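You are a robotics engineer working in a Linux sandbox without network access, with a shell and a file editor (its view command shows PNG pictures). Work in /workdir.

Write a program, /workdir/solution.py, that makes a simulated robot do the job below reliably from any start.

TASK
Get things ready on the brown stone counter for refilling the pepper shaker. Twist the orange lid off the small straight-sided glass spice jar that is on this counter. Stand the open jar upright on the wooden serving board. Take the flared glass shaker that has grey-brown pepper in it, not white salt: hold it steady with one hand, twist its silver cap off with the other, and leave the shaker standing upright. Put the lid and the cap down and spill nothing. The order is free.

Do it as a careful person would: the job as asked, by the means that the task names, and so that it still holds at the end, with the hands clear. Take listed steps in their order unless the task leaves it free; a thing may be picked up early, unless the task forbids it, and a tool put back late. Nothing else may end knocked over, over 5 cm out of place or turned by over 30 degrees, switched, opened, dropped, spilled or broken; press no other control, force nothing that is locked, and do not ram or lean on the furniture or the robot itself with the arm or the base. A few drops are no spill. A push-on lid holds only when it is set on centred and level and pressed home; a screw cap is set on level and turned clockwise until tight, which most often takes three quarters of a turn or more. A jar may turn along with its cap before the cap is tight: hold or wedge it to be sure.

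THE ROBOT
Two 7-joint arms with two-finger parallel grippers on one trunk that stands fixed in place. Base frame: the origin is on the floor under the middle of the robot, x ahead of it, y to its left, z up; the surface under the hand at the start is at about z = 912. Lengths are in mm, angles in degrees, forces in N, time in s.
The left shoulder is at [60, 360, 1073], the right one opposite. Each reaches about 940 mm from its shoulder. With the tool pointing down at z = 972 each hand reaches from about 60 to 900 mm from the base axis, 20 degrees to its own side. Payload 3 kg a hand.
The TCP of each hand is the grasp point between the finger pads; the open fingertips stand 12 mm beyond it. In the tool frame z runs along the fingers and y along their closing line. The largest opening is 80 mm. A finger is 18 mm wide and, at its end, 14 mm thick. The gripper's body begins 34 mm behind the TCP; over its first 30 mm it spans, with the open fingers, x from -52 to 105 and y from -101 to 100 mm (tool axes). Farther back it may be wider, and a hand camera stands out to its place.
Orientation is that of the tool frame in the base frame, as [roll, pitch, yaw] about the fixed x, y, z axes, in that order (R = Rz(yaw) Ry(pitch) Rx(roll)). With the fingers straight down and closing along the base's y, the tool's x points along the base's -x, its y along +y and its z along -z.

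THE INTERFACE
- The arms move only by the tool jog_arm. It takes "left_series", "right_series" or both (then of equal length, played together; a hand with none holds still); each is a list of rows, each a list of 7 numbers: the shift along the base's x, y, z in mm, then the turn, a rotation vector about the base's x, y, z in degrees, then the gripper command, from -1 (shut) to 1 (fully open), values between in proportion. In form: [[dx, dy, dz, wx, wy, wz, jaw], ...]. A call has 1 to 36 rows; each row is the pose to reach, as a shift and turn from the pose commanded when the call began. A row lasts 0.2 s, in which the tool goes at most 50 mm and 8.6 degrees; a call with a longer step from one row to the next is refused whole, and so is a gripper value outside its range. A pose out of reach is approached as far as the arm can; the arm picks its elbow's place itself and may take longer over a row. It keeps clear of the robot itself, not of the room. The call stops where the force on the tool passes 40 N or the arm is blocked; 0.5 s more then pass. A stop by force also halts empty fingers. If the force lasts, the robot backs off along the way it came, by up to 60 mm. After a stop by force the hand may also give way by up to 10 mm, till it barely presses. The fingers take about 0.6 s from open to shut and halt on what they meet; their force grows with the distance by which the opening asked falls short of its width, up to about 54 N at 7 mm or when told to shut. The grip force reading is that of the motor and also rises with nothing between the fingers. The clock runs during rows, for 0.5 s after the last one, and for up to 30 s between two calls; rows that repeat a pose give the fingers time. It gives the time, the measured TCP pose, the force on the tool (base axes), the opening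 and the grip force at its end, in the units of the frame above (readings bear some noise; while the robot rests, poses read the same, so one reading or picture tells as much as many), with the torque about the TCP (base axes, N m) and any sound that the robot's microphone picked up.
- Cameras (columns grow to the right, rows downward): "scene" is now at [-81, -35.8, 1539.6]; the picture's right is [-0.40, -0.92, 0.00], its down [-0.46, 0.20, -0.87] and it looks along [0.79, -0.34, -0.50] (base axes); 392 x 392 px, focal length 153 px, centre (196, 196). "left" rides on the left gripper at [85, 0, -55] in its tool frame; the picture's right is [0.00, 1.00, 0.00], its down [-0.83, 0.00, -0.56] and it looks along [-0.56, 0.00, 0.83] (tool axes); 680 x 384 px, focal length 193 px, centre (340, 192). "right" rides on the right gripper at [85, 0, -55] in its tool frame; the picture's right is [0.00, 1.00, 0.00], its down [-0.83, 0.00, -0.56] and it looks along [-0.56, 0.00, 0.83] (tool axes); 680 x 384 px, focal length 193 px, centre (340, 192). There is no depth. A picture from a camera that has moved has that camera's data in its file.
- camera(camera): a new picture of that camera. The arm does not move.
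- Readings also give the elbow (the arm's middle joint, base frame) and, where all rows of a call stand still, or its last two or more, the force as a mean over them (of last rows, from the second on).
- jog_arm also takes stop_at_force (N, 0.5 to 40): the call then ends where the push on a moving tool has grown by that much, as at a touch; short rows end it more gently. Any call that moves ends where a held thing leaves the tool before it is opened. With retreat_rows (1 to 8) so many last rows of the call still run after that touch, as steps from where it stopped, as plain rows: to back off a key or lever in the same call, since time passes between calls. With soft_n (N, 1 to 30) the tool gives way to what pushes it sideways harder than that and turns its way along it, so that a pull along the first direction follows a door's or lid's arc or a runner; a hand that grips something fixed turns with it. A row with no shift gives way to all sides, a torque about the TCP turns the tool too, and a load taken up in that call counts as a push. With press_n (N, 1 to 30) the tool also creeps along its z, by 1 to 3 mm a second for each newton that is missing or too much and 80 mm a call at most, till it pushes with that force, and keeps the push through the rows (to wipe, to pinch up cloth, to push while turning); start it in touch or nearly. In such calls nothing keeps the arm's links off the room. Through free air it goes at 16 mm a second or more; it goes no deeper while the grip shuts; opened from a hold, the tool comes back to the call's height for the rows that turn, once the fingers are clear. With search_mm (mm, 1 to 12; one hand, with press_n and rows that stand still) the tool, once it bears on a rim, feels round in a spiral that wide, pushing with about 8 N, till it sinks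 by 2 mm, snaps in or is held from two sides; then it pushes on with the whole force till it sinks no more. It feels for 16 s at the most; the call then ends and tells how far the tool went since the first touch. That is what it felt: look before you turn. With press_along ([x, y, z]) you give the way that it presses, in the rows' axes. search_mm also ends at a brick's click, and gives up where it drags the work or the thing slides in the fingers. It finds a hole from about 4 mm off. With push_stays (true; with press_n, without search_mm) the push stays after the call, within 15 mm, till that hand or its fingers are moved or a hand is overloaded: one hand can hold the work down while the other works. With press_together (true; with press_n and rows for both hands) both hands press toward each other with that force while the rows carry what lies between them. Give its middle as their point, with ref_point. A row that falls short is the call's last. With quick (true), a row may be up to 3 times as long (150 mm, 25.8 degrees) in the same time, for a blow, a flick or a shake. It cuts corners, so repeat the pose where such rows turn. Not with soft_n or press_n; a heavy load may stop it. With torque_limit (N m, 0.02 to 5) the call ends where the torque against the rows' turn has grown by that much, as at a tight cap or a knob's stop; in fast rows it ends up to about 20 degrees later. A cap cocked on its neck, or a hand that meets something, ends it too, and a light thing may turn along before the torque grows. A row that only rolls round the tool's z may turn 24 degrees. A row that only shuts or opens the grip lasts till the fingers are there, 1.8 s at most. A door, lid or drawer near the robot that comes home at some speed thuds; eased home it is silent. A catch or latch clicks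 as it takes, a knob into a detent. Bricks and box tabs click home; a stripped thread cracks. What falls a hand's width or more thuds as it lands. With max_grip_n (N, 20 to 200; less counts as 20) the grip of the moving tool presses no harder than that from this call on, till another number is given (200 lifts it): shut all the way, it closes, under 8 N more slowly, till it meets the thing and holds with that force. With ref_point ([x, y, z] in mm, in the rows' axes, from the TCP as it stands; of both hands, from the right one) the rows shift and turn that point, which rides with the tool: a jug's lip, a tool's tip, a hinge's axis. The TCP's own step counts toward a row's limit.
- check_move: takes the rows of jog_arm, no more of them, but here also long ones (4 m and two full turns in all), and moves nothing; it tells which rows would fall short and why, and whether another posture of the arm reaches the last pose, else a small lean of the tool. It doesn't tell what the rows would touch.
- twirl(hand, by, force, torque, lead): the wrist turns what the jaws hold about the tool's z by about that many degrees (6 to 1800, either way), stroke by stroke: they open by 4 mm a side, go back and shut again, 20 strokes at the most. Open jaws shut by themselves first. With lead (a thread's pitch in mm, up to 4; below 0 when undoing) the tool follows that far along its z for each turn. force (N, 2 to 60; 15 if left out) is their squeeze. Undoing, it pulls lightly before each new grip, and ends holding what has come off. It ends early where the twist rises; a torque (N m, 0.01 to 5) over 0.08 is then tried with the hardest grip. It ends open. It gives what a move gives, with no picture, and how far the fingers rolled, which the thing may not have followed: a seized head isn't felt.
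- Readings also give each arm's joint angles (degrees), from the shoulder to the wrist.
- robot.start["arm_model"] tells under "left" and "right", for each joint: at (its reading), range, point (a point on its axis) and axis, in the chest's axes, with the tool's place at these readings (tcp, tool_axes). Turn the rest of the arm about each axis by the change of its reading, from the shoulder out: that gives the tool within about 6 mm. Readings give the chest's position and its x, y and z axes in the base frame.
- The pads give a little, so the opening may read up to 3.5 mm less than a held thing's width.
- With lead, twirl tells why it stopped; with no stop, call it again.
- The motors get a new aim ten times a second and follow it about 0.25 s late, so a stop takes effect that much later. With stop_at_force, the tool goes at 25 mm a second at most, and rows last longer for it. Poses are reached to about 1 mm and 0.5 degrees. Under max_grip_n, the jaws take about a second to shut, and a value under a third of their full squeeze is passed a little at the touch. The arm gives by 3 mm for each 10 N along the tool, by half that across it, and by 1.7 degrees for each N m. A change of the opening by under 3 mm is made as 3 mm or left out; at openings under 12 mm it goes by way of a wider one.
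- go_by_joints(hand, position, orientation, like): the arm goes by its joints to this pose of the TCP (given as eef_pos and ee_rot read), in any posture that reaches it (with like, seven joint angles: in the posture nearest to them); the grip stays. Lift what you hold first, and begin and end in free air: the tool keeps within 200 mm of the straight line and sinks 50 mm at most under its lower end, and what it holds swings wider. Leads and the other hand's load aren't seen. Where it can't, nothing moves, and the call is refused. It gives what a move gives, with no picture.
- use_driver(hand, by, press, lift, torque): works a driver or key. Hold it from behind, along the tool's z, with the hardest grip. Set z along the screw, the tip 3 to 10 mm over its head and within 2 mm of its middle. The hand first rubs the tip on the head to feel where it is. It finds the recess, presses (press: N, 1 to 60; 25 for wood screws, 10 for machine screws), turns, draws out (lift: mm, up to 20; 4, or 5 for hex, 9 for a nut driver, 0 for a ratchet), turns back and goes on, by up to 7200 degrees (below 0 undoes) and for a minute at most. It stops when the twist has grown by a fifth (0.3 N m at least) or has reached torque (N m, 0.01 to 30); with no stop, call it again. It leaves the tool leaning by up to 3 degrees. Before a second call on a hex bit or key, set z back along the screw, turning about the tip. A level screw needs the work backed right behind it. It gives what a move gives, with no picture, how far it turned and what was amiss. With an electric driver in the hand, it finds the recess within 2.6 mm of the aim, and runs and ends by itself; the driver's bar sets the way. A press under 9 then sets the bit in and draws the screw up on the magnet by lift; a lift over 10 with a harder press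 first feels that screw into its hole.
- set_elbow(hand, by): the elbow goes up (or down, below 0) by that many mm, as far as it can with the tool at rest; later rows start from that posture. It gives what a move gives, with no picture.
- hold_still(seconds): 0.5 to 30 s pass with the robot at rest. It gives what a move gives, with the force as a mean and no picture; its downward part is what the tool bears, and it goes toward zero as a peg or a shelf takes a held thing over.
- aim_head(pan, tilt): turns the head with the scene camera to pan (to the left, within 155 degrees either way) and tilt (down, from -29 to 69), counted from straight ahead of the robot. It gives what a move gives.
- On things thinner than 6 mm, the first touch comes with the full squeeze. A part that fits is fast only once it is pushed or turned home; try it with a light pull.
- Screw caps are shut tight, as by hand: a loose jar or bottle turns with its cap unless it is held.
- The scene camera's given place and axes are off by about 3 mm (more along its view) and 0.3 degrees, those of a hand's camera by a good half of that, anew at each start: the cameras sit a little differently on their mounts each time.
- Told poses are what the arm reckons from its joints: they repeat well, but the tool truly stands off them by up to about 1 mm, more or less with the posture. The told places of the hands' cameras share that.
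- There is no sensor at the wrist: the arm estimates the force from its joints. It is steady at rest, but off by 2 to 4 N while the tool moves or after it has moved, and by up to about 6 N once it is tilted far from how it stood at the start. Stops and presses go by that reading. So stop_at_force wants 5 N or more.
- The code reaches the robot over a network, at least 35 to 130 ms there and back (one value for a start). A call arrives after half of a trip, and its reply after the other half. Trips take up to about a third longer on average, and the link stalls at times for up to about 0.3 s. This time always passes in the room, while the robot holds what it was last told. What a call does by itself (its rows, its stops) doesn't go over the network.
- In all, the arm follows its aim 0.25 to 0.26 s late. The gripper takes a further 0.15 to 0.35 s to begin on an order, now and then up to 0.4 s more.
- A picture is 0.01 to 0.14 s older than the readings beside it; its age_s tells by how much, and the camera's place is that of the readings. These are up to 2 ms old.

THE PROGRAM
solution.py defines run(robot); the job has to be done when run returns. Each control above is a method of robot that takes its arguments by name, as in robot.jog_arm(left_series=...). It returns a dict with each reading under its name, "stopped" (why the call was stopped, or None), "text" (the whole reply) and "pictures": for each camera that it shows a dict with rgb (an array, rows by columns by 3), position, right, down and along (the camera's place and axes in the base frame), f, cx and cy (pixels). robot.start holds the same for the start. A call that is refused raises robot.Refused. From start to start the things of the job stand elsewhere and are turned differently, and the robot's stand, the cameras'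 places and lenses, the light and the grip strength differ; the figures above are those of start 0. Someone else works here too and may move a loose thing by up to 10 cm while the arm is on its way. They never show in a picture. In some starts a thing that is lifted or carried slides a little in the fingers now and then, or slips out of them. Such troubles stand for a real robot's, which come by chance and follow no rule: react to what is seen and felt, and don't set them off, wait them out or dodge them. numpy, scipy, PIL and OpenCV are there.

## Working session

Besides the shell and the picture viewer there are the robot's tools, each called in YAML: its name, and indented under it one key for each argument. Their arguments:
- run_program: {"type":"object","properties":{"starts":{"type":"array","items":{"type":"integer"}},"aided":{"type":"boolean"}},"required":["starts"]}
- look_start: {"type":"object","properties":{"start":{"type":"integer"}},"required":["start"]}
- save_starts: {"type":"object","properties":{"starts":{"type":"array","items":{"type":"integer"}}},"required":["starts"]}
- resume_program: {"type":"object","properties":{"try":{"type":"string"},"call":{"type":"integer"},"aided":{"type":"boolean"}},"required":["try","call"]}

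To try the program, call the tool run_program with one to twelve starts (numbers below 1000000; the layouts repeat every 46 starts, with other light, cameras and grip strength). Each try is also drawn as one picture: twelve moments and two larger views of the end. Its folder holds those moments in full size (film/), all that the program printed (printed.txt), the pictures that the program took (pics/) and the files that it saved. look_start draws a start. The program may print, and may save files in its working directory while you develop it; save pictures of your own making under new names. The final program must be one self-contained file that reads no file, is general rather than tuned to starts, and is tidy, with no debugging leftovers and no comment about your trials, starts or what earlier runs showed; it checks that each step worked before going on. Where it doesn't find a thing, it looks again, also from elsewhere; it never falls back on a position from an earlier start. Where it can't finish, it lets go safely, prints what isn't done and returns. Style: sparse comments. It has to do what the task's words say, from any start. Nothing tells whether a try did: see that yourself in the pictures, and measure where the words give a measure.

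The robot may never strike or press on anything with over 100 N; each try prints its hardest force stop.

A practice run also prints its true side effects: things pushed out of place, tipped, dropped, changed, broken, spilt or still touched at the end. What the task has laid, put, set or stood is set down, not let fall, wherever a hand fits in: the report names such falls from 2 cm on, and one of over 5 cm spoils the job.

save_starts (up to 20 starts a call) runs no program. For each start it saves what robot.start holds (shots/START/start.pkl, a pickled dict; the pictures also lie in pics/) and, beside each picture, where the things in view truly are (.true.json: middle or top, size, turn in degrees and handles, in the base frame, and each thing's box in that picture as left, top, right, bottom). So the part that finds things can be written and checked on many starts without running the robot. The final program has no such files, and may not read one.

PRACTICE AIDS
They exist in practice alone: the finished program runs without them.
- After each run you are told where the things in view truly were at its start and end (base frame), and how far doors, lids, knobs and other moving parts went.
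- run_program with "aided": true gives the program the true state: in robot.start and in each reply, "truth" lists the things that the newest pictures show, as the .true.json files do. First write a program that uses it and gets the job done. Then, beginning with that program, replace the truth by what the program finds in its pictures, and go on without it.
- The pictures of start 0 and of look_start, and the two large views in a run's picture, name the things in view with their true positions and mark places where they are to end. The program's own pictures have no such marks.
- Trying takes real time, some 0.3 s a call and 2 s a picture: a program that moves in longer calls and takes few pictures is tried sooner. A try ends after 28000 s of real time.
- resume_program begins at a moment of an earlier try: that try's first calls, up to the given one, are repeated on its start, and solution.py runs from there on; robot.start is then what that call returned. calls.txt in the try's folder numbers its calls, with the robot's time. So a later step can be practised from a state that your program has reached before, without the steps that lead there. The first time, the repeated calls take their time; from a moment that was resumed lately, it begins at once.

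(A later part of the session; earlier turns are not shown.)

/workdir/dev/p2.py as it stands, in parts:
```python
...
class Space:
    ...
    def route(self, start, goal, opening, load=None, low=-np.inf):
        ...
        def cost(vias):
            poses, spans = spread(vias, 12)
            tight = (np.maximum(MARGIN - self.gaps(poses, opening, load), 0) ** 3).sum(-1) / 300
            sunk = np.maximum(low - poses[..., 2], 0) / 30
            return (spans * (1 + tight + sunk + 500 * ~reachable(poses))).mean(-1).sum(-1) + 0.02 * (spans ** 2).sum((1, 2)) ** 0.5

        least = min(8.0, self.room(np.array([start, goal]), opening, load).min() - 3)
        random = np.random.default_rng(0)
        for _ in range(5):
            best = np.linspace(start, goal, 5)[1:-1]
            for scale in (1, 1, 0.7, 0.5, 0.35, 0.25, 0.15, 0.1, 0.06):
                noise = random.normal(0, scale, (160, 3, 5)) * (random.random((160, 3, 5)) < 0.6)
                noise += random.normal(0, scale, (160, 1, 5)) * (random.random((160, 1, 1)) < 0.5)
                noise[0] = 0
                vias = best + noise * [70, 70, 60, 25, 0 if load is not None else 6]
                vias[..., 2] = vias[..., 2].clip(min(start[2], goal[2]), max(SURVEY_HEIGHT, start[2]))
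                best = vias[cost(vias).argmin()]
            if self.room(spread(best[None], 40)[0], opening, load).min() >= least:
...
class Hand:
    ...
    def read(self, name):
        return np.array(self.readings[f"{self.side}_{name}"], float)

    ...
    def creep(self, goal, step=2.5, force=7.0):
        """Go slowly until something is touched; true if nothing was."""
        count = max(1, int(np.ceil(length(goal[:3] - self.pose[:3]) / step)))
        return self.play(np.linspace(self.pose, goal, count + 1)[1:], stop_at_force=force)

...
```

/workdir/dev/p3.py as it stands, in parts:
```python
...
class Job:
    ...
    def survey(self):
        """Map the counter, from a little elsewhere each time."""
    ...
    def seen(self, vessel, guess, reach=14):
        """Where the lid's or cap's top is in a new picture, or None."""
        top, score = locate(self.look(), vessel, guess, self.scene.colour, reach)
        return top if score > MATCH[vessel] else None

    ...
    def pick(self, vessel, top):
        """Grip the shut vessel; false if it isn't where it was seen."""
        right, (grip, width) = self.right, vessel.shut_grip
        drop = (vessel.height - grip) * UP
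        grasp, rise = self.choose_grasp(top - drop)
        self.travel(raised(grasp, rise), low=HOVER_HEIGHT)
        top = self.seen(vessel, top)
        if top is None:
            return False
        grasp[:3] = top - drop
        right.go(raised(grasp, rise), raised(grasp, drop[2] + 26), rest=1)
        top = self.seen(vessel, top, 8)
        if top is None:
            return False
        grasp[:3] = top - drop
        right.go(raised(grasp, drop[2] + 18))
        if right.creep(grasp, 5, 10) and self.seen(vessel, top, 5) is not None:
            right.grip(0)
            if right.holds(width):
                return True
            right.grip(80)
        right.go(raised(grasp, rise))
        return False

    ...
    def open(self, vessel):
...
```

run_program:
  starts: [0,1]
  aided: true

```text
start 0: the program ran to its end; ended at 343 s after 387 calls; force stops 0; side effects: none; picture: runs/012_start0/film.png
truly, at the start (base frame, mm): spice jar middle [490.0, -143.0, 962.0], turned -30.0 degrees; wooden serving board middle [691.0, -285.0, 922.0], turned -88.0 degrees; pepper shaker middle [551.0, -270.0, 961.0], turned -70.0 degrees; stone counter spray trigger middle [481.0, -578.0, 1123.0], turned to -0.0 degrees (shut 0.0, open 24.0); stone counter spray bottle middle [440.0, -583.0, 1034.0], turned -172.0 degrees; pepper shaker cap middle [551.0, -270.0, 1007.0], turned -70.0 degrees; lid middle [490.0, -143.0, 1006.0], turned -30.0 degrees; kettle whistle cap middle [700.0, 77.0, 1045.0], turned to -0.0 degrees (shut 0.0, open 70.0); salt shaker cap middle [669.0, -367.0, 1027.0], turned -90.0 degrees; kettle lid middle [700.0, 200.0, 1062.0], turned -90.0 degrees; salt shaker middle [669.0, -367.0, 981.0], turned -90.0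 degrees; stovetop kettle middle [700.0, 182.0, 1050.0], turned -90.0 degrees; blue sponge middle [279.0, -697.0, 991.0]; right front knob middle [877.0, 51.0, 1127.0], turned to 0.0 degrees (shut 0.0, open 300.0); blue sponge middle [259.0, -708.0, 961.0]; tealight middle [659.0, -241.0, 943.0], turned -20.0 degrees
truly, at the end (base frame, mm): spice jar middle [490.0, -143.0, 962.0], turned -30.0 degrees; wooden serving board middle [691.0, -285.0, 922.0], turned -88.0 degrees; pepper shaker middle [551.0, -270.0, 961.0], turned -70.0 degrees; lid middle [490.0, -143.0, 1006.0], turned -30.0 degrees; pepper shaker cap middle [551.0, -270.0, 1007.0], turned -70.0 degrees; tealight middle [659.0, -241.0, 943.0], turned -20.0 degrees; glass tealight holder middle [659.0, -241.0, 945.0], turned -90.0 degrees; tealight middle [717.0, -210.0, 944.0], turned -90.0 degrees; glass tealight holder middle [717.0, -210.0, 945.0], turned -90.0 degrees; salt shaker cap middle [669.0, -367.0, 1027.0], turned -90.0 degrees; salt shaker middle [669.0, -367.0, 981.0], turned -90.0 degrees; kettle whistle cap middle [700.0, 77.0, 1045.0], turned to -0.0 degrees (shut 0.0, open 70.0); top counter drawer middle [592.0, -238.0, 747.0], slid to 0.0 (shut 0.0, open 420.0); kettle lid middle [700.0, 200.0, 1062.0], turned -90.0 degrees; dark brown spatula middle [831.0, -239.0, 1074.0], turned -99.0 degrees; black serving spoon middle [805.0, -311.0, 1098.0], turned -169.0 degrees
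truly, parts that move: stone counter spray trigger turns from 0 (shut) to 24 (open) degrees: -0 at the start, -0 to -0 on the way, -0 at the end; kettle whistle cap turns from 0 (shut) to 70 (open) degrees: -0 at the start, -0 to -0 on the way, -0 at the end; right front knob turns from 0 (shut) to 300 (open) degrees: 0 at the start, 0 to 0 on the way, 0 at the end; cookbook back half turns from 172 (shut) to 0 (open) degrees: -0 at the start, -0 to -0 on the way, -0 at the end; top counter drawer slides from 0 (shut) to 420 (open) mm: 0 at the start, 0 to 0 on the way, 0 at the end; right page weight turns from 0 (shut) to 250 (open) degrees: -0 at the start, -0 to -0 on the way, -0 at the end; right rear knob turns from 0 (shut) to 300 (open) degrees: 0 at the start, 0 to 0 on the way, 0 at the end
Not done: the spice jar wasn't found

start 1: the program ran to its end; ended at 399 s after 407 calls; force stops 0; side effects: none; picture: runs/012_start1/film.png
truly, at the start (base frame, mm): spice jar middle [484.0, -335.0, 962.0], turned 28.0 degrees; wooden serving board middle [691.0, -232.0, 922.0], turned -89.0 degrees; pepper shaker middle [436.0, -209.0, 961.0], turned -150.0 degrees; pepper shaker cap middle [436.0, -209.0, 1007.0], turned -150.0 degrees; kettle whistle cap middle [700.0, 27.0, 1045.0], turned to -0.0 degrees (shut 0.0, open 70.0); stone counter spray trigger middle [481.0, -628.0, 1123.0], turned to -0.0 degrees (shut 0.0, open 24.0); lid middle [484.0, -335.0, 1006.0], turned 28.0 degrees; tealight middle [659.0, -188.0, 943.0], turned -20.0 degrees; glass tealight holder middle [659.0, -188.0, 945.0], turned -90.0 degrees; salt shaker cap middle [669.0, -314.0, 1027.0], turned -90.0 degrees; kettle lid middle [700.0, 150.0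, 1062.0], turned -90.0 degrees; stone counter spray bottle middle [440.0, -633.0, 1034.0], turned -172.0 degrees; cream silicone spatula middle [812.0, -207.0, 1075.0], turned -147.0 degrees; tealight middle [717.0, -157.0, 944.0], turned -90.0 degrees; black serving spoon middle [805.0, -258.0, 1098.0], turned -169.0 degrees; glass tealight holder middle [717.0, -157.0, 945.0], turned -90.0 degrees
truly, at the end (base frame, mm): spice jar middle [484.0, -335.0, 962.0], turned 28.0 degrees; wooden serving board middle [691.0, -232.0, 922.0], turned -89.0 degrees; pepper shaker middle [436.0, -209.0, 961.0], turned -150.0 degrees; lid middle [484.0, -335.0, 1006.0], turned 28.0 degrees; pepper shaker cap middle [436.0, -209.0, 1007.0], turned -150.0 degrees; salt shaker cap middle [669.0, -314.0, 1027.0], turned -90.0 degrees; salt shaker middle [669.0, -314.0, 981.0], turned -90.0 degrees; tealight middle [659.0, -188.0, 943.0], turned -20.0 degrees; glass tealight holder middle [659.0, -188.0, 945.0], turned -90.0 degrees; stone counter spray bottle middle [440.0, -633.0, 1034.0], turned -172.0 degrees; tealight middle [717.0, -157.0, 944.0], turned -90.0 degrees; glass tealight holder middle [717.0, -157.0, 945.0], turned -90.0 degrees; top counter drawer middle [592.0, -289.0, 747.0], slid to 0.0 (shut 0.0, open 420.0); black serving spoon middle [805.0, -258.0, 1098.0], turned -169.0 degrees; cream silicone spatula middle [812.0, -207.0, 1075.0], turned -147.0 degrees; kettle lid middle [700.0, 150.0, 1062.0], turned -90.0 degrees
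truly, parts that move: kettle whistle cap turns from 0 (shut) to 70 (open) degrees: -0 at the start, -0 to -0 on the way, -0 at the end; stone counter spray trigger turns from 0 (shut) to 24 (open) degrees: -0 at the start, -0 to -0 on the way, -0 at the end; pepper mill top turns from 0 (shut) to 360 (open) degrees: 0 at the start, 0 to 0 on the way, 0 at the end; top counter drawer slides from 0 (shut) to 420 (open) mm: 0 at the start, 0 to 0 on the way, 0 at the end; cookbook back half turns from 172 (shut) to 0 (open) degrees: -0 at the start, -0 to -0 on the way, -0 at the end; right page weight turns from 0 (shut) to 250 (open) degrees: -0 at the start, -0 to -0 on the way, -0 at the end
Not done: the spice jar wasn't found
```

```bash
cd /workdir/runs/012_start0; head -40 log.txt; ls pics | head -5; ls pics | wc -l
```

```text
1 t 5.1 L [400.2, 249.7, 1199.8] yaw -37 w 79.9 F [1.4, 1.9, -0.8] Mz -0.17 | w 79.9 F [0.8, 0.4, 0.2]  
2 t 5.9 L [400.2, 249.9, 1199.8] yaw -34 w 79.9 F [1.4, 2.1, -0.9] Mz -0.17 | w 79.9 F [0.9, 0.4, 0.2]  
== survey
   find [ 491.2 -144.8 1015. ]  0.2s
== pick
   choose_grasp (([ 491.2, -144.8, 987. ,  0. ,  0. ]), np.float64(69.0)) room 34 0.0s
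   route [([ 497.8, -392.4, 1194. ,  0. , -18.8]), ([ 495.6, -309.9, 1148. ,  0. , -12.5]), ([ 493.4, -227.3, 1102. ,  0. ,  -6.2]), ([ 491.2, -144.8, 1056. ,  0. ,  0. ])] room 48 0.5s
72 t 62.3 R [491.1, -144.9, 1056.2] yaw -0 w 79.9 F [0.3, -0.8, 0.4] Mz -0.07 | w 79.9 F [0.6, 2.3, 0.5]  
   truth [('spice jar', [490.0, -143.0, 962.0], 0), ('lid', [490.0, -143.0, 1006.0], 0), ('pepper shaker', [551.0, -270.0, 961.0], 0), ('pepper shaker cap', [551.0, -270.0, 1007.0], 0)]
73 camera
   locate (([ 490. , -143.2, 1015. ]), 0.8453472852706909)  0.0s
74 t 63.6 R [489.9, -143.4, 1040.9] yaw -0 w 79.9 F [0.9, -0.8, 1.3] Mz -0.07 | w 79.9 F [0.8, 2.4, 0.5]  
   truth [('spice jar', [490.0, -143.0, 962.0], 0), ('lid', [490.0, -143.0, 1006.0], 0), ('pepper shaker', [551.0, -270.0, 961.0], 0), ('pepper shaker cap', [551.0, -270.0, 1007.0], 0)]
75 camera
   locate (([ 489.6, -143.2, 1015. ]), 0.8338633179664612)  0.0s
76 t 64.5 R [489.8, -143.5, 1033.1] yaw -0 w 79.9 F [0.4, 0.5, 1.3] Mz -0.06 | w 79.9 F [0.8, 2.4, 0.5]  
77 t 67.1 R [489.5, -143.2, 987.3] yaw -0 w 79.9 F [-0.9, 0.0, 1.8] Mz 0.06 | w 79.9 F [0.8, 2.4, 1.0]  
   truth [('spice jar', [490.0, -143.0, 962.0], 0), ('lid', [490.0, -143.0, 1006.0], 0), ('pepper shaker', [551.0, -270.0, 961.0], 0), ('pepper shaker cap', [551.0, -270.0, 1007.0], 0)]
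78 camera
   locate (([ 489.6, -143.2, 1015. ]), 0.0)  0.0s
79 t 68.4 R [489.4, -143.9, 1055.9] yaw -0 w 79.9 F [-0.1, -0.1, -0.5] Mz -0.16 | w 79.9 F [0.7, 2.5, 0.9]  
== survey
   route [([ 466.5, -121.6, 1099.5,  0. ,  0. ]), ([ 443.3, -100.1, 1143. ,  0. ,  0. ]), ([ 420.2, -78.5, 1186.5,  0. ,  0. ]), ([ 397., -57., 1230.,  0.,  0.])] room 48 0.5s
   find [ 491.2 -143.5 1015. ]  0.2s
== pick
   choose_grasp (([ 491.2, -143.5, 987. ,  0. ,  0. ]), np.float64(69.0)) room 37 0.0s
   route [([ 485.1, -385.7, 1194. ,  0. , -18.8]), ([ 487.1, -305. , 1148. ,  0. , -12.5]), ([ 489.2, -224.2, 1102. ,  0. ,  -6.2]), ([ 491.2, -143.5, 1056. ,  0. ,  0. ])] room 48 0.4s
149 t 124.6 R [491.5, -143.7, 1056.0] yaw -0 w 79.9 F [0.4, -0.5, 0.1] Mz 0.0 | w 79.9 F [-0.6, 2.3, -1.3]  
   truth [('spice jar', [490.0, -143.0, 962.0], 0), ('lid', [490.0, -143.0, 1006.0], 0), ('pepper shaker', [551.0, -270.0, 961.0], 0), ('pepper shaker cap', [551.0, -270.0, 1007.0], 0)]
150 camera
   locate (([ 489.6, -143.1, 1015. ]), 0.8400255441665649)  0.0s
151 t 125.9 R [489.1, -143.6, 1040.8] yaw -0 w 79.9 F [0.9, 0.3, 1.5] Mz 0.03 | w 79.9 F [-0.7, 2.2, -1.0]  
   truth [('spice jar', [490.0, -143.0, 962.0], 0), ('lid', [490.0, -143.0, 1006.0], 0), ('pepper shaker', [551.0, -270.0, 961.0], 0), ('pepper shaker cap', [551.0, -270.0, 1007.0], 0)]
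152 camera
   locate (([ 489.6, -143.1, 1015. ]), 0.8385062217712402)  0.0s
153 t 126.8 R [489.2, -143.5, 1033.1] yaw -0 w 79.9 F [0.2, -0.8, 0.7] Mz -0.05 | w 79.9 F [-0.8, 2.2, -0.9]  
154 t 129.4 R [489.7, -143.5, 987.3] yaw -0 w 79.9 F [-0.5, -0.8, 1.1] Mz -0.1 | w 79.9 F [-0.8, 2.3, -1.0]  
   truth [('spice jar', [490.0, -143.0, 962.0], 0), ('lid', [490.0, -143.0, 1006.0], 0), ('pepper shaker', [551.0, -270.0, 961.0], 0), ('pepper shaker cap', [551.0, -270.0, 1007.0], 0)]
155 camera
   locate (([ 489.6, -143.1, 1015. ]), 0.0)  0.0s
000_left.json
000_left.png
000_right.json
000_right.png
000_scene.json
366
```

```bash
cd /workdir/runs/012_start0; ls pics | grep png | sed -n 36,44p; cat ../../dev/mp.py | head -20
```

```text
079_right.png
082_right.png
084_right.png
087_right.png
094_right.png
096_right.png
098_right.png
100_right.png
102_right.png
import sys
from PIL import Image, ImageDraw
out=sys.argv[1]; nc=int(sys.argv[2]); fs=sys.argv[3:]
ims=[Image.open(f).convert('RGB') for f in fs]
w=max(i.size[0] for i in ims); h=max(i.size[1] for i in ims)
nr=(len(ims)+nc-1)//nc
M=Image.new('RGB',(w*nc,h*nr))
for k,im in enumerate(ims):
    ImageDraw.Draw(im).text((4,4),fs[k].split('/')[-1],fill=(255,255,0))
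    M.paste(im,((k%nc)*w,(k//nc)*h))
M.save(out)
```

```bash
cd /workdir/runs/012_start0; python ../../dev/mp.py /tmp/m.png 2 pics/082_right.png pics/084_right.png pics/087_right.png pics/079_right.png
```

```text
(no output)
```

View /tmp/m.png

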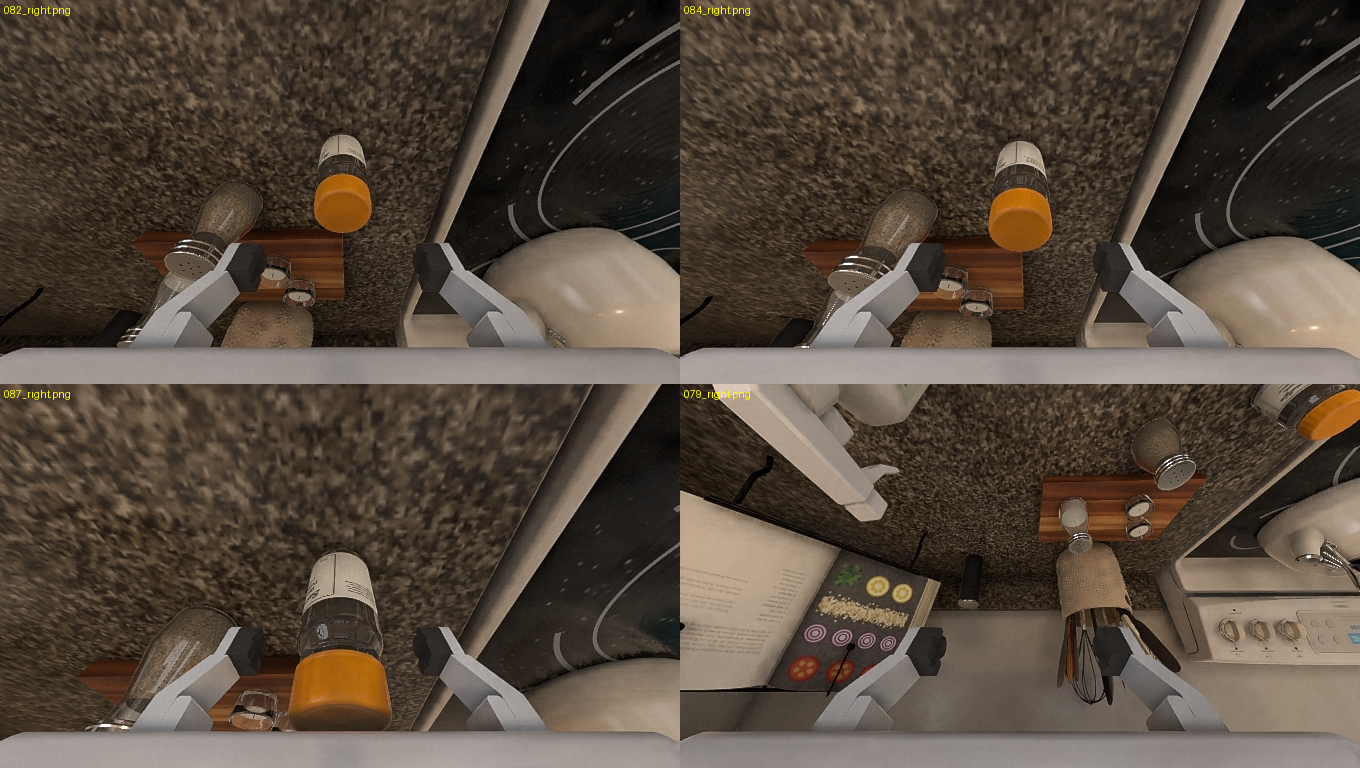

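```bash
cd /workdir/dev; python - <<'E'
s=open('p3.py').read()
s=s.replace("if right.creep(grasp, 5, 10) and self.seen(vessel, top, 5) is not None:","if right.creep(grasp, 5, 10):")
s=s.replace("for _ in range(5):\n            self.survey()","for _ in range(3):\n            self.survey()")
open('p3.py','w').write(s)
E
cat p1.py p2.py p3.py p4.py > ../solution.py
```

```text
(no output)
```

run_program:
  starts: [0,1]
  aided: true

```text
start 0: the program ran to its end; ended at 371 s after 240 calls; force stops 0; side effects: none; picture: runs/013_start0/film.png
truly, at the start (base frame, mm): spice jar middle [490.0, -143.0, 962.0], turned -30.0 degrees; wooden serving board middle [691.0, -285.0, 922.0], turned -88.0 degrees; pepper shaker middle [551.0, -270.0, 961.0], turned -70.0 degrees; stone counter spray trigger middle [481.0, -578.0, 1123.0], turned to -0.0 degrees (shut 0.0, open 24.0); stone counter spray bottle middle [440.0, -583.0, 1034.0], turned -172.0 degrees; pepper shaker cap middle [551.0, -270.0, 1007.0], turned -70.0 degrees; lid middle [490.0, -143.0, 1006.0], turned -30.0 degrees; kettle whistle cap middle [700.0, 77.0, 1045.0], turned to -0.0 degrees (shut 0.0, open 70.0); salt shaker cap middle [669.0, -367.0, 1027.0], turned -90.0 degrees; kettle lid middle [700.0, 200.0, 1062.0], turned -90.0 degrees; salt shaker middle [669.0, -367.0, 981.0], turned -90.0 degrees; stovetop kettle middle [700.0, 182.0, 1050.0], turned -90.0 degrees; blue sponge middle [279.0, -697.0, 991.0]; right front knob middle [877.0, 51.0, 1127.0], turned to 0.0 degrees (shut 0.0, open 300.0); blue sponge middle [259.0, -708.0, 961.0]; tealight middle [659.0, -241.0, 943.0], turned -20.0 degrees
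truly, at the end (base frame, mm): spice jar middle [649.0, -169.0, 982.0], turned -35.0 degrees; wooden serving board middle [691.0, -285.0, 922.0], turned -89.0 degrees; pepper shaker middle [409.0, -80.0, 961.0], turned -70.0 degrees; lid middle [370.0, -181.0, 921.0], turned -110.0 degrees; pepper shaker cap middle [453.0, -191.0, 919.0], turned -115.0 degrees; kettle lid middle [700.0, 200.0, 1062.0], turned -90.0 degrees; stone counter spray trigger middle [481.0, -578.0, 1123.0], turned to -0.0 degrees (shut 0.0, open 24.0); salt shaker cap middle [669.0, -367.0, 1027.0], turned -90.0 degrees; stovetop kettle middle [700.0, 182.0, 1050.0], turned -90.0 degrees; kettle whistle cap middle [700.0, 77.0, 1045.0], turned to -0.0 degrees (shut 0.0, open 70.0); tealight middle [659.0, -241.0, 943.0], turned -20.0 degrees; glass tealight holder middle [659.0, -241.0, 945.0], turned -90.0 degrees; salt shaker middle [669.0, -367.0, 981.0], turned -90.0 degrees; stone counter spray bottle middle [440.0, -583.0, 1034.0], turned -172.0 degrees; black serving spoon middle [805.0, -311.0, 1098.0], turned -169.0 degrees; cream silicone spatula middle [812.0, -260.0, 1075.0], turned -147.0 degrees
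truly, parts that move: stone counter spray trigger turns from 0 (shut) to 24 (open) degrees: -0 at the start, -0 to -0 on the way, -0 at the end; kettle whistle cap turns from 0 (shut) to 70 (open) degrees: -0 at the start, -0 to -0 on the way, -0 at the end; right front knob turns from 0 (shut) to 300 (open) degrees: 0 at the start, 0 to 0 on the way, 0 at the end; cookbook back half turns from 172 (shut) to 0 (open) degrees: -0 at the start, -0 to -0 on the way, -0 at the end; top counter drawer slides from 0 (shut) to 420 (open) mm: 0 at the start, 0 to 0 on the way, 0 at the end; right page weight turns from 0 (shut) to 250 (open) degrees: -0 at the start, -0 to -0 on the way, -0 at the end
done

start 1: the program ran to its end; ended at 397 s after 248 calls; force stops 0; side effects: none; picture: runs/013_start1/film.png
truly, at the start (base frame, mm): spice jar middle [484.0, -335.0, 962.0], turned 28.0 degrees; wooden serving board middle [691.0, -232.0, 922.0], turned -89.0 degrees; pepper shaker middle [436.0, -209.0, 961.0], turned -150.0 degrees; pepper shaker cap middle [436.0, -209.0, 1007.0], turned -150.0 degrees; kettle whistle cap middle [700.0, 27.0, 1045.0], turned to -0.0 degrees (shut 0.0, open 70.0); stone counter spray trigger middle [481.0, -628.0, 1123.0], turned to -0.0 degrees (shut 0.0, open 24.0); lid middle [484.0, -335.0, 1006.0], turned 28.0 degrees; tealight middle [659.0, -188.0, 943.0], turned -20.0 degrees; glass tealight holder middle [659.0, -188.0, 945.0], turned -90.0 degrees; salt shaker cap middle [669.0, -314.0, 1027.0], turned -90.0 degrees; kettle lid middle [700.0, 150.0, 1062.0], turned -90.0 degrees; stone counter spray bottle middle [440.0, -633.0, 1034.0], turned -172.0 degrees; cream silicone spatula middle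 [812.0, -207.0, 1075.0], turned -147.0 degrees; tealight middle [717.0, -157.0, 944.0], turned -90.0 degrees; black serving spoon middle [805.0, -258.0, 1098.0], turned -169.0 degrees; glass tealight holder middle [717.0, -157.0, 945.0], turned -90.0 degrees
truly, at the end (base frame, mm): spice jar middle [639.0, -121.0, 982.0], turned 44.0 degrees; wooden serving board middle [691.0, -232.0, 922.0], turned -89.0 degrees; pepper shaker middle [489.0, -131.0, 961.0], turned -150.0 degrees; pepper shaker cap middle [441.0, -292.0, 919.0], turned 150.0 degrees; lid middle [392.0, -382.0, 921.0], turned -30.0 degrees; salt shaker cap middle [669.0, -314.0, 1027.0], turned -90.0 degrees; kettle lid middle [700.0, 150.0, 1062.0], turned -90.0 degrees; stovetop kettle middle [700.0, 132.0, 1050.0], turned -90.0 degrees; salt shaker middle [669.0, -314.0, 981.0], turned -90.0 degrees; tealight middle [659.0, -188.0, 943.0], turned -20.0 degrees; glass tealight holder middle [659.0, -188.0, 945.0], turned -90.0 degrees; stone counter spray trigger middle [481.0, -628.0, 1123.0], turned to -0.0 degrees (shut 0.0, open 24.0); kettle whistle cap middle [700.0, 27.0, 1045.0], turned to -0.0 degrees (shut 0.0, open 70.0); black serving spoon middle [805.0, -258.0, 1098.0], turned -169.0 degrees; dutch oven lid middle [700.0, 490.0, 1052.0], turned -78.0 degrees; cream silicone spatula middle [812.0, -207.0, 1075.0], turned -147.0 degrees
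truly, parts that move: kettle whistle cap turns from 0 (shut) to 70 (open) degrees: -0 at the start, -0 to -0 on the way, -0 at the end; stone counter spray trigger turns from 0 (shut) to 24 (open) degrees: -0 at the start, -0 to -0 on the way, -0 at the end; pepper mill top turns from 0 (shut) to 360 (open) degrees: 0 at the start, 0 to 0 on the way, 0 at the end; top counter drawer slides from 0 (shut) to 420 (open) mm: 0 at the start, 0 to 0 on the way, 0 at the end; cookbook back half turns from 172 (shut) to 0 (open) degrees: -0 at the start, -0 to -0 on the way, -0 at the end; right front knob turns from 0 (shut) to 300 (open) degrees: 0 at the start, 0 to 0 on the way, 0 at the end
done
```

```bash
cd /workdir/runs/013_start0; cut -c1-220 log.txt | grep -v camera
```

```text
1 t 5.2 L [400.4, 249.7, 1199.7] yaw -165 w 79.9 F [1.3, 1.7, -0.4] Mz -0.19 | w 79.9 F [-0.1, -0.2, 0.5]  
2 t 6.0 L [399.5, 250.1, 1199.8] yaw 60 w 79.9 F [2.1, 1.9, -0.1] Mz -0.26 | w 79.9 F [-0.3, -0.2, 0.4]  
== survey
   find [ 491.3 -144.5 1015. ]  0.8s
== pick
   choose_grasp (([ 491.3, -144.5, 987. ,  0. ,  0. ]), np.float64(69.0)) room 34 0.0s
   route [([ 497.8, -392.4, 1194. ,  0. , -18.8]), ([ 495.7, -309.8, 1148. ,  0. , -12.5]), ([ 493.5, -227.1, 1102. ,  0. ,  -6.2]), ([ 491.3, -144.5, 1056. ,  0. ,  0. ])] room 48 1.0s
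72 t 73.7 R [490.9, -144.6, 1056.4] yaw 0 w 79.9 F [0.2, -1.0, -0.5] Mz -0.13 | w 79.9 F [1.1, 1.9, -1.3]  
   truth [('spice jar', [490.0, -143.0, 962.0], 0), ('lid', [490.0, -143.0, 1006.0], 0), ('pepper shaker', [551.0, -270.0, 961.0], 0), ('pepper shaker cap', [551.0, -270.0, 1007.0], 0)]
   locate (([ 490.1, -143.3, 1015. ]), 0.8437501788139343)  0.1s
74 t 75.0 R [490.1, -143.1, 1040.9] yaw 0 w 79.9 F [0.8, -0.2, 2.7] Mz -0.11 | w 79.9 F [1.0, 1.8, -1.3]  
   truth [('spice jar', [490.0, -143.0, 962.0], 0), ('lid', [490.0, -143.0, 1006.0], 0), ('pepper shaker', [551.0, -270.0, 961.0], 0), ('pepper shaker cap', [551.0, -270.0, 1007.0], 0)]
   locate (([ 489.7, -142.9, 1015. ]), 0.8361967206001282)  0.0s
76 t 75.9 R [489.9, -143.1, 1033.4] yaw 0 w 79.9 F [0.1, 0.1, 1.7] Mz -0.12 | w 79.9 F [0.9, 1.7, -0.9]  
77 t 78.5 R [489.9, -143.4, 987.5] yaw 0 w 79.9 F [0.8, 0.0, 1.8] Mz 0.11 | w 79.9 F [0.8, 1.8, -0.7]  
78 t 80.6 R [489.9, -143.3, 987.3] yaw 0 w 42.5 F [0.6, -0.3, 1.8] Mz 0.12 | w 79.9 F [0.9, 1.7, -0.8]  
== hand_over
   choose_station [ 405. -80. 1025.]  0.0s
   headroom 120.0  0.0s
79 t 83.0 R [489.8, -143.0, 1107.1] yaw 0 w 42.5 F [-0.5, -1.1, -1.7] Mz -0.16 | w 79.9 F [0.7, 1.9, -0.5]  
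   route [([ 457.3, -115.1, 1107. ,  0.3,  0. ]), ([ 436.7, -102.7, 1106.8,  -1.8,  0. ]), ([ 425.6, -91.4, 1107. ,  -4.9,  0. ]), ([ 405., -80., 1100.,  0.,  0.])] room 48 1.0s
80 t 86.4 R [405.1, -80.6, 1099.9] yaw -0 w 42.2 F [0.4, -0.8, -0.5] Mz -0.09 | w 79.9 F [0.7, 2.5, -0.7]  
81 t 89.6 L [404.6, -35.4, 1052.3] yaw 122 w 79.9 F [0.2, 3.3, -0.2] Mz 0.05 | w 42.2 F [0.5, 0.6, -0.6]  
82 t 92.0 L [404.5, -80.3, 1052.2] yaw 161 w 79.9 F [-0.3, 3.8, -0.1] Mz 0.01 | w 42.2 F [0.2, -0.2, -0.4]  
83 t 93.8 L [404.6, -80.2, 1052.2] yaw -18 w 42.2 F [-0.3, 3.7, -0.1] Mz 0.01 | w 42.2 F [0.1, -0.4, -0.1]  
84 t 95.2 R [405.2, -80.6, 1099.9] yaw -0 w 52.4 F [0.1, -0.5, 0.6] Mz -0.14 | w 42.2 F [-0.2, 3.6, 0.0]  
85 t 96.7 R [405.0, -80.4, 1154.6] yaw -0 w 52.4 F [0.7, -0.7, -0.7] Mz -0.12 | w 42.2 F [-0.2, 3.5, -0.1]  
== unscrew
86 t 98.5 R [405.0, -80.4, 1154.3] yaw -0 w 79.9 F [0.1, 0.6, -0.2] Mz -0.06 | w 42.2 F [-0.2, 3.6, -0.1]  
87 t 102.1 R [404.9, -80.1, 1157.8] yaw 70 w 79.9 F [-0.5, -0.5, -0.7] Mz -0.04 | w 42.2 F [-0.2, 3.7, 0.0]  
   truth [('spice jar', [405.0, -81.0, 1073.0], 0), ('lid', [405.0, -81.0, 1117.0], 0), ('pepper shaker', [551.0, -270.0, 961.0], 0), ('pepper shaker cap', [551.0, -270.0, 1007.0], 0)]
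   locate (([ 404.6, -83.2, 1128. ]), 0.7068013548851013)  0.1s
89 t 106.7 R [405.2, -80.3, 1158.1] yaw -20 w 79.9 F [-0.3, 0.2, 0.7] Mz -0.06 | w 42.2 F [-0.1, 3.2, -0.1]  
   truth [('spice jar', [405.0, -81.0, 1073.0], 0), ('lid', [405.0, -81.0, 1117.0], 0), ('pepper shaker', [551.0, -270.0, 961.0], 0), ('pepper shaker cap', [551.0, -270.0, 1007.0], 0)]
   locate (([ 403.8, -80. , 1128. ]), 0.7355034351348877)  0.1s
   measure_top [ 405.6 -80.8 1125.6]  0.2s
91 t 108.6 R [405.2, -80.3, 1158.2] yaw -20 w 54.1 F [-0.3, 0.2, 0.7] Mz -0.06 | w 42.2 F [-0.2, 3.2, -0.1]  
92 t 109.6 R [405.0, -80.9, 1122.3] yaw -20 w 54.1 F [0.1, 0.3, 1.9] Mz 0.07 | w 42.2 F [-0.2, 3.2, -0.3]  
93 t 111.1 R [405.2, -80.9, 1122.8] yaw -20 w 38.4 F [0.3, -0.3, 1.5] Mz 0.06 | w 42.2 F [-0.2, 3.1, -0.2]  
94 t 118.3 R [405.4, -80.5, 1124.6] yaw 140 w 38.4 F [0.3, 0.3, -0.9] Mz -0.24 | w 42.2 F [-0.5, 1.7, -0.4]  
95 t 120.1 R [405.4, -80.4, 1124.5] yaw 140 w 54.4 F [0.0, -0.2, -0.5] Mz -0.19 | w 42.2 F [-0.9, 2.3, -0.2]  
96 t 127.1 R [405.7, -80.8, 1124.5] yaw -20 w 54.4 F [0.6, -0.2, -0.6] Mz -0.15 | w 42.2 F [-1.3, 2.3, -0.3]  
97 t 128.7 R [405.8, -80.8, 1124.5] yaw -20 w 38.1 F [0.6, -0.2, -0.7] Mz -0.16 | w 42.2 F [-1.3, 2.2, -0.3]  
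98 t 135.9 R [405.4, -80.6, 1126.1] yaw 140 w 38.1 F [-0.4, 1.0, 0.2] Mz -0.04 | w 42.2 F [0.0, 2.2, -0.7]  
99 t 137.0 R [405.5, -80.6, 1130.3] yaw 140 w 38.1 F [-0.4, 0.5, -1.1] Mz -0.08 | w 42.2 F [-0.3, 2.6, -0.6]  
100 t 139.0 R [405.6, -80.7, 1158.2] yaw 140 w 38.1 F [-0.8, -0.5, 0.0] Mz -0.18 | w 42.2 F [-0.3, 2.5, -0.6]  
== lay_cover
   choose_spot [ 370. -180.  927.5 105.   0. ] room 34 0.4s
   headroom 128.5  0.0s
   route [([ 404.4, -90.9, 1173.7, 137.3,  0. ]), ([ 397.5, -161.8, 1149.4, 120.9,  0. ]), ([ 393.5, -168.4, 1109.5, 107.1,  0. ]), ([ 370., -180., 1056., 105.,  0.])] room 13 0.8s
101 t 143.5 R [370.0, -180.3, 1055.7] yaw 105 w 38.1 F [0.3, -0.2, 1.4] Mz 0.0 | w 42.2 F [-0.3, 2.5, -0.7]  
102 t 148.8 R [369.6, -179.9, 938.0] yaw 105 w 38.1 F [-0.1, 0.3, 2.3] Mz 0.02 | w 42.2 F [-0.5, 2.6, -0.4]  
103 t 151.1 R [369.5, -180.2, 926.6] yaw 105 w 38.1 F [0.2, -0.8, 2.8] Mz -0.1 | w 42.2 F [-0.5, 2.6, -0.4] STOP stopped in row 8 (right hand): the force on the tool changed by as much as was asked; the commanded pose no
104 t 152.3 R [369.5, -180.2, 926.5] yaw 105 w 58.1 F [0.4, -0.3, 1.6] Mz -0.1 | w 42.2 F [-0.5, 2.6, -0.4]  
105 t 153.8 R [369.6, -180.2, 926.7] yaw 105 w 79.9 F [0.1, 0.5, 1.8] Mz -0.17 | w 42.2 F [-0.5, 2.3, -0.8]  
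106 t 155.6 R [370.1, -179.8, 971.1] yaw 105 w 79.9 F [0.3, -0.1, -0.8] Mz -0.3 | w 42.2 F [-0.4, 2.3, -0.6]  
   truth [('spice jar', [405.0, -80.0, 1073.0], 0), ('lid', [370.0, -181.0, 921.0], 0), ('pepper shaker', [551.0, -270.0, 961.0], 0), ('pepper shaker cap', [551.0, -270.0, 1007.0], 0)]
   locate (([ 370.4, -182.4, 930. ]), 0.8107152581214905)  0.0s
== take_back
108 t 158.1 R [370.2, -179.8, 971.1] yaw 105 w 54.1 F [0.3, -0.1, -0.8] Mz -0.3 | w 42.2 F [-0.3, 2.3, -0.8]  
   route [([ 377.9, -166.5, 1111.7,  78.4, -14.1]), ([ 371.2, -156.5, 1121. ,  74.2, -15.9]), ([ 381. , -113.2, 1157. ,  47. , -11.6]), ([ 405.6, -80.8, 1160.6,  0. ,  0. ])] room 26 0.9s
109 t 164.5 R [406.2, -80.8, 1160.1] yaw -0 w 54.1 F [-0.5, -1.3, 0.7] Mz -0.15 | w 42.2 F [-0.5, 2.1, -0.4]  
110 t 167.7 R [406.5, -80.8, 1097.0] yaw -0 w 54.1 F [0.0, -0.1, 2.7] Mz 0.14 | w 42.2 F [-0.4, 2.2, -0.4]  
111 t 170.0 R [406.5, -80.8, 1097.1] yaw -0 w 42.2 F [-0.1, -0.2, 2.5] Mz 0.14 | w 41.8 F [-0.5, 2.2, -0.3]  
112 t 171.6 L [404.7, -79.9, 1051.9] yaw -20 w 79.9 F [-0.4, 2.2, -0.4] Mz 0.01 | w 42.2 F [0.0, -0.5, 2.1]  
113 t 175.2 L [399.5, 250.6, 1199.5] yaw -94 w 79.9 F [0.1, 2.2, 0.0] Mz -0.09 | w 42.2 F [-1.0, -0.4, 1.8]  
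== stand
   choose_spot [ 650. -170. 1007.  0.  0.] room 31 0.0s
   headroom 45.0  0.0s
   route [([ 436.7, -95.5, 1111.5,  -3.9,  0. ]), ([ 527.3, -139.7, 1104.9,  -4.3,  0. ]), ([ 580.3, -162.3, 1052. ,  -5.1,  0. ]), ([ 650., -170., 1052.,  0.,  0.])] room 19 0.7s
114 t 180.2 R [650.7, -170.2, 1052.0] yaw -0 w 42.2 F [-0.2, 0.6, -0.6] Mz -0.26 | w 79.9 F [0.5, 3.5, -0.8]  
115 t 182.1 R [650.8, -170.4, 1016.5] yaw -0 w 42.2 F [-0.2, 0.6, 0.4] Mz -0.17 | w 79.9 F [0.4, 3.5, -0.6]  
116 t 184.3 R [650.1, -169.9, 1006.4] yaw -0 w 42.2 F [0.2, -0.9, 1.7] Mz -0.17 | w 79.9 F [0.4, 3.5, -0.8] STOP stopped in row 8 (right hand): the force on the tool changed by as much as was asked; the commanded pose no
117 t 185.5 R [650.1, -170.0, 1006.4] yaw -0 w 62.2 F [0.0, -0.7, 1.7] Mz -0.18 | w 79.9 F [0.5, 3.6, -0.8]  
118 t 187.1 R [650.1, -170.0, 1006.4] yaw -0 w 79.9 F [0.1, -0.7, 1.6] Mz -0.18 | w 79.9 F [0.4, 3.5, -0.7]  
119 t 188.9 R [650.6, -169.9, 1051.3] yaw -0 w 79.9 F [-0.3, 0.4, -0.1] Mz -0.09 | w 79.9 F [0.5, 3.6, -0.8]  
   truth [('spice jar', [649.0, -169.0, 982.0], 0), ('pepper shaker', [551.0, -270.0, 961.0], 0), ('pepper shaker cap', [551.0, -270.0, 1007.0], 0)]
== survey
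   route [([ 598.7, -157.4, 1057.3, -12.1, -10.6]), ([ 474.9, -118. , 1149.2, -17. ,  -4.4]), ([ 434.8, -96.9, 1191.4, -11.9,  -6.9]), ([ 397., -57., 1230.,  0.,  0.])] room 19 0.5s
   find [ 555. -273.1 1014.4]  0.3s
== pick
   choose_grasp (([ 555. , -273.1, 1010. ,  0. ,  0. ]), np.float64(46.0)) room 48 0.0s
   route [([ 501. , -418.1, 1194. ,  0. , -18.8]), ([ 519. , -369.8, 1148. ,  0. , -12.5]), ([ 537. , -321.4, 1102. ,  0. ,  -6.2]), ([ 555. , -273.1, 1056. ,  0. ,  0. ])] room 39 0.6s
190 t 248.1 R [555.6, -272.6, 1055.3] yaw 0 w 79.9 F [-1.0, -0.9, 0.3] Mz -0.14 | w 79.9 F [0.5, 2.8, -0.6]  
   truth [('spice jar', [649.0, -169.0, 982.0], 0), ('lid', [370.0, -181.0, 921.0], 0), ('pepper shaker', [551.0, -270.0, 961.0], 0), ('pepper shaker cap', [551.0, -270.0, 1007.0], 0)]
   locate (([ 551. , -269.9, 1014.4]), 0.7570503950119019)  0.0s
192 t 249.4 R [551.5, -269.5, 1040.2] yaw 0 w 79.9 F [0.3, 0.6, 2.2] Mz -0.07 | w 79.9 F [0.0, 3.3, -0.7]  
   truth [('spice jar', [649.0, -169.0, 982.0], 0), ('lid', [370.0, -181.0, 921.0], 0), ('pepper shaker', [551.0, -270.0, 961.0], 0), ('pepper shaker cap', [551.0, -270.0, 1007.0], 0)]
   locate (([ 551. , -269.9, 1014.4]), 0.7253694534301758)  0.1s
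194 t 250.4 R [551.0, -270.2, 1032.0] yaw 0 w 79.9 F [0.1, -1.2, 1.0] Mz -0.19 | w 79.9 F [0.0, 3.3, -0.8]  
195 t 252.0 R [551.2, -270.1, 1009.2] yaw 0 w 79.9 F [0.6, -1.0, 1.7] Mz -0.06 | w 79.9 F [-0.1, 3.3, -0.9]  
196 t 253.8 R [551.1, -270.2, 1009.6] yaw 0 w 40.5 F [0.8, -1.0, 1.1] Mz -0.09 | w 79.9 F [0.0, 3.2, -0.8]  
== hand_over
   choose_station [ 405. -80. 1050.]  0.0s
   headroom 120.0  0.0s
197 t 256.2 R [550.6, -270.3, 1130.0] yaw 0 w 40.5 F [0.6, -0.1, -2.0] Mz -0.19 | w 79.9 F [-0.1, 3.3, -0.5]  
   route [([ 522.8, -247.4, 1132. ,  0.3,  0. ]), ([ 467.6, -164.6, 1142.4,  0.5,  0. ]), ([ 435.9, -119.9, 1146.8,  0.2,  0. ]), ([ 405., -80., 1148.,  0.,  0.])] room 19 0.6s
198 t 260.4 R [405.9, -79.7, 1147.9] yaw 0 w 40.5 F [0.9, -0.6, -2.1] Mz -0.17 | w 79.9 F [0.3, 3.2, -1.0]  
199 t 263.6 L [404.3, -34.4, 1076.7] yaw -25 w 79.9 F [0.3, 2.7, -0.1] Mz -0.12 | w 40.5 F [0.1, 0.7, 0.0]  
200 t 266.0 L [404.7, -79.5, 1076.8] yaw 157 w 79.9 F [-0.1, 3.1, -0.8] Mz -0.08 | w 40.5 F [-0.2, 0.2, -1.0]  
201 t 268.1 L [404.6, -79.9, 1076.8] yaw 144 w 55.1 F [0.0, 3.0, -1.1] Mz -0.07 | w 40.5 F [0.2, 0.6, -0.9]  
202 t 269.6 R [405.8, -79.9, 1147.9] yaw -0 w 50.7 F [0.7, 0.5, 1.6] Mz -0.16 | w 55.1 F [-0.4, 2.8, -0.8]  
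203 t 270.8 R [405.4, -79.9, 1178.4] yaw -0 w 50.7 F [0.2, 0.1, -0.1] Mz -0.12 | w 55.1 F [-0.4, 2.8, -0.7]  
== unscrew
204 t 272.4 R [405.3, -79.9, 1178.3] yaw -0 w 79.6 F [0.1, 0.1, 0.0] Mz -0.12 | w 55.1 F [-0.4, 2.8, -0.8]  
205 t 276.0 R [405.7, -79.7, 1181.6] yaw 70 w 79.6 F [-0.2, -0.7, 1.1] Mz -0.13 | w 55.1 F [-0.3, 2.5, -0.6]  
   truth [('spice jar', [649.0, -169.0, 982.0], 0), ('lid', [370.0, -181.0, 921.0], 0), ('pepper shaker', [405.0, -80.0, 1100.0], 0), ('pepper shaker cap', [406.0, -80.0, 1145.0], 0)]
   locate (([ 406.2, -80.8, 1152.4]), 0.7566298246383667)  0.0s
207 t 280.5 R [405.1, -79.9, 1182.2] yaw -20 w 79.6 F [-0.4, 0.2, 0.4] Mz -0.07 | w 55.1 F [-0.3, 2.2, -1.0]  
   truth [('spice jar', [649.0, -169.0, 982.0], 0), ('lid', [370.0, -181.0, 921.0], 0), ('pepper shaker', [405.0, -80.0, 1099.0], 0), ('pepper shaker cap', [406.0, -80.0, 1145.0], 0)]
   locate (([ 405.8, -79.6, 1152.4]), 0.76125168800354)  0.0s
   measure_top [ 406.6 -79.9 1151.5]  0.1s
209 t 282.2 R [405.1, -79.9, 1182.2] yaw -20 w 56.4 F [-0.5, 0.3, 0.4] Mz -0.08 | w 55.1 F [-0.3, 2.3, -1.1]  
210 t 283.2 R [406.7, -79.8, 1148.8] yaw -20 w 56.4 F [-0.7, 0.3, 1.6] Mz 0.01 | w 55.1 F [-0.4, 1.9, -0.8]  
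211 t 284.8 R [406.7, -80.2, 1148.4] yaw -20 w 40.1 F [0.2, 0.6, 1.6] Mz 0.01 | w 55.1 F [-0.3, 2.0, -1.0]  
212 t 291.9 R [405.9, -79.3, 1150.0] yaw 141 w 40.1 F [-3.9, 1.1, 1.7] Mz -0.1 | w 55.1 F [4.0, 0.4, -2.3]  
213 t 294.6 R [405.1, -79.1, 1150.1] yaw 141 w 56.1 F [-0.3, -0.2, 0.7] Mz -0.1 | w 55.1 F [0.8, 1.9, -2.2]  
214 t 301.6 R [407.2, -79.9, 1150.0] yaw -20 w 56.1 F [0.5, -0.1, 1.3] Mz -0.05 | w 55.1 F [0.4, 1.6, -2.4]  
215 t 303.7 R [407.1, -79.9, 1150.0] yaw -20 w 40.5 F [0.1, -0.8, 1.1] Mz -0.04 | w 55.1 F [0.4, 1.7, -2.5]  
216 t 310.9 R [406.4, -80.0, 1151.1] yaw 140 w 40.5 F [-3.6, 2.8, 2.1] Mz 0.03 | w 55.1 F [3.8, 0.0, -1.2]  
217 t 312.0 R [406.8, -80.3, 1156.1] yaw 140 w 40.5 F [-2.6, 2.3, -0.4] Mz -0.07 | w 55.1 F [2.4, 0.9, -1.2]  
218 t 314.0 R [407.3, -80.0, 1183.2] yaw 140 w 40.5 F [0.3, 0.0, -0.9] Mz -0.07 | w 55.1 F [0.2, 2.5, -1.1]  
== lay_cover
   choose_spot [ 450. -190.  924.5 135.   0. ] room 30 0.4s
   headroom 131.5  0.0s
   route [([ 408.6, -94.2, 1209.2, 145.3,  0. ]), ([ 436.6, -158.9, 1156.8, 143.5,  0. ]), ([ 447.6, -187.8, 1097.8, 127.9,  0. ]), ([ 450., -190., 1056., 135.,  0.])] room 13 0.9s
219 t 319.4 R [449.8, -190.1, 1055.9] yaw 135 w 40.5 F [0.4, -0.1, 2.4] Mz -0.07 | w 55.1 F [0.5, 2.7, -0.9]  
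220 t 325.0 R [450.8, -190.0, 934.1] yaw 135 w 40.5 F [0.1, 0.1, 1.6] Mz 0.07 | w 55.1 F [0.4, 2.6, -0.9]  
221 t 327.2 R [450.5, -190.3, 923.9] yaw 135 w 40.5 F [0.4, -0.6, 2.6] Mz -0.03 | w 55.1 F [0.3, 2.6, -1.1] STOP stopped in row 8 (right hand): the force on the tool changed by as much as was asked; the commanded pose no
222 t 328.7 R [450.6, -190.2, 923.9] yaw 135 w 60.5 F [0.3, -0.1, 2.4] Mz -0.04 | w 55.1 F [0.2, 2.6, -1.1]  
223 t 330.3 R [450.6, -190.2, 923.9] yaw 135 w 79.6 F [0.3, -0.2, 2.3] Mz -0.04 | w 55.1 F [0.4, 2.7, -1.0]  
224 t 332.1 R [450.4, -190.2, 968.7] yaw 135 w 79.6 F [0.4, 0.5, -1.3] Mz -0.13 | w 55.1 F [0.4, 2.7, -1.1]  
   truth [('spice jar', [649.0, -169.0, 982.0], 0), ('lid', [370.0, -181.0, 921.0], 0), ('pepper shaker', [405.0, -80.0, 1099.0], 0), ('pepper shaker cap', [453.0, -191.0, 919.0], 0)]
   locate (([ 453.6, -191.6, 927. ]), 0.6319997310638428)  0.0s
== take_back
226 t 334.2 R [450.4, -190.1, 968.7] yaw 135 w 45.6 F [0.5, 0.5, -1.2] Mz -0.14 | w 55.1 F [0.3, 2.8, -1.2]  
   route [([ 454.1, -174.6, 1131.8,  87.9,  0.6]), ([ 429.3, -150.5, 1171.3,  54.5,  -1.7]), ([ 422. , -127. , 1192.6,  30.6,  2.8]), ([ 406.6, -79.9, 1186.5,  0. ,  0. ])] room 24 0.9s
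227 t 341.7 R [406.7, -79.7, 1186.6] yaw 0 w 45.6 F [0.1, -1.1, 0.5] Mz -0.07 | w 55.1 F [0.2, 2.4, -1.2]  
228 t 344.3 R [406.7, -79.6, 1141.1] yaw 0 w 45.6 F [0.4, -0.1, 1.8] Mz -0.08 | w 55.1 F [0.3, 2.5, -1.3]  
229 t 345.9 R [406.7, -79.6, 1141.4] yaw 0 w 34.3 F [0.4, -0.1, 2.1] Mz -0.1 | w 55.1 F [0.3, 2.5, -1.4]  
230 t 347.5 L [404.6, -79.9, 1075.9] yaw -45 w 79.9 F [0.3, 2.5, -1.3] Mz -0.05 | w 34.3 F [0.2, -0.6, 2.0]  
231 t 351.1 L [398.9, 250.3, 1198.9] yaw 109 w 79.9 F [-0.9, 1.2, -0.4] Mz -0.07 | w 34.3 F [0.6, 0.2, 0.8]  
== stand
   choose_spot [ 410. -80. 1004.  0.  0.] room 48 0.4s
   headroom 120.0  0.0s
   route [([ 407.4, -79.9, 1136.8,  0. ,  0. ]), ([ 408.3, -80. , 1132.5,  0. ,  0. ]), ([ 409.1, -80. , 1128.3,  0. ,  0. ]), ([ 410., -80., 1124.,  0.,  0.])] room 48 0.9s
232 t 354.4 R [410.1, -79.8, 1123.9] yaw 0 w 34.3 F [0.9, 0.7, 1.5] Mz -0.02 | w 79.9 F [-0.9, 1.2, -0.4]  
233 t 359.5 R [410.6, -79.8, 1013.8] yaw 0 w 34.3 F [0.0, 0.3, 2.1] Mz -0.06 | w 79.9 F [-0.8, 1.3, -0.2]  
234 t 361.7 R [410.1, -79.6, 1003.9] yaw 0 w 34.3 F [0.0, -0.5, 2.3] Mz -0.07 | w 79.9 F [-0.8, 1.1, -0.1] STOP stopped in row 8 (right hand): the force on the tool changed by as much as was asked; the commanded pose now
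235 t 363.4 R [410.1, -79.6, 1003.9] yaw 0 w 53.4 F [0.1, -0.2, 2.3] Mz -0.07 | w 79.9 F [-0.9, 1.0, 0.0]  
236 t 365.0 R [410.1, -79.6, 1004.0] yaw 0 w 79.9 F [0.2, -0.3, 2.4] Mz -0.03 | w 79.9 F [-0.9, 1.0, -0.1]  
237 t 366.8 R [409.6, -79.9, 1048.8] yaw 0 w 79.9 F [0.4, 0.2, -0.9] Mz -0.32 | w 79.9 F [-0.9, 1.0, -0.1]  
   truth [('spice jar', [649.0, -169.0, 982.0], 0), ('lid', [370.0, -181.0, 921.0], 0), ('pepper shaker', [409.0, -80.0, 961.0], 0), ('pepper shaker cap', [453.0, -191.0, 919.0], 0)]
   route [([ 407.6, -122.2, 1094.2,  0.1,  0.1]), ([ 405.1, -164.8, 1139.5,  0.1,  0.1]), ([ 402.5, -207.4, 1184.7,  0. ,  0. ]), ([ 400., -250., 1230.,  0.,  0.])] room 28 0.7s
239 t 371.2 R [399.9, -250.6, 1229.9] yaw -0 w 79.9 F [0.3, 0.1, 0.3] Mz -0.17 | w 79.9 F [-0.6, 1.3, -0.2]  
   truth [('spice jar', [649.0, -169.0, 982.0], 0), ('lid', [370.0, -181.0, 921.0], 0), ('pepper shaker', [409.0, -80.0, 961.0], 0), ('pepper shaker cap', [453.0, -191.0, 919.0], 0)]
```

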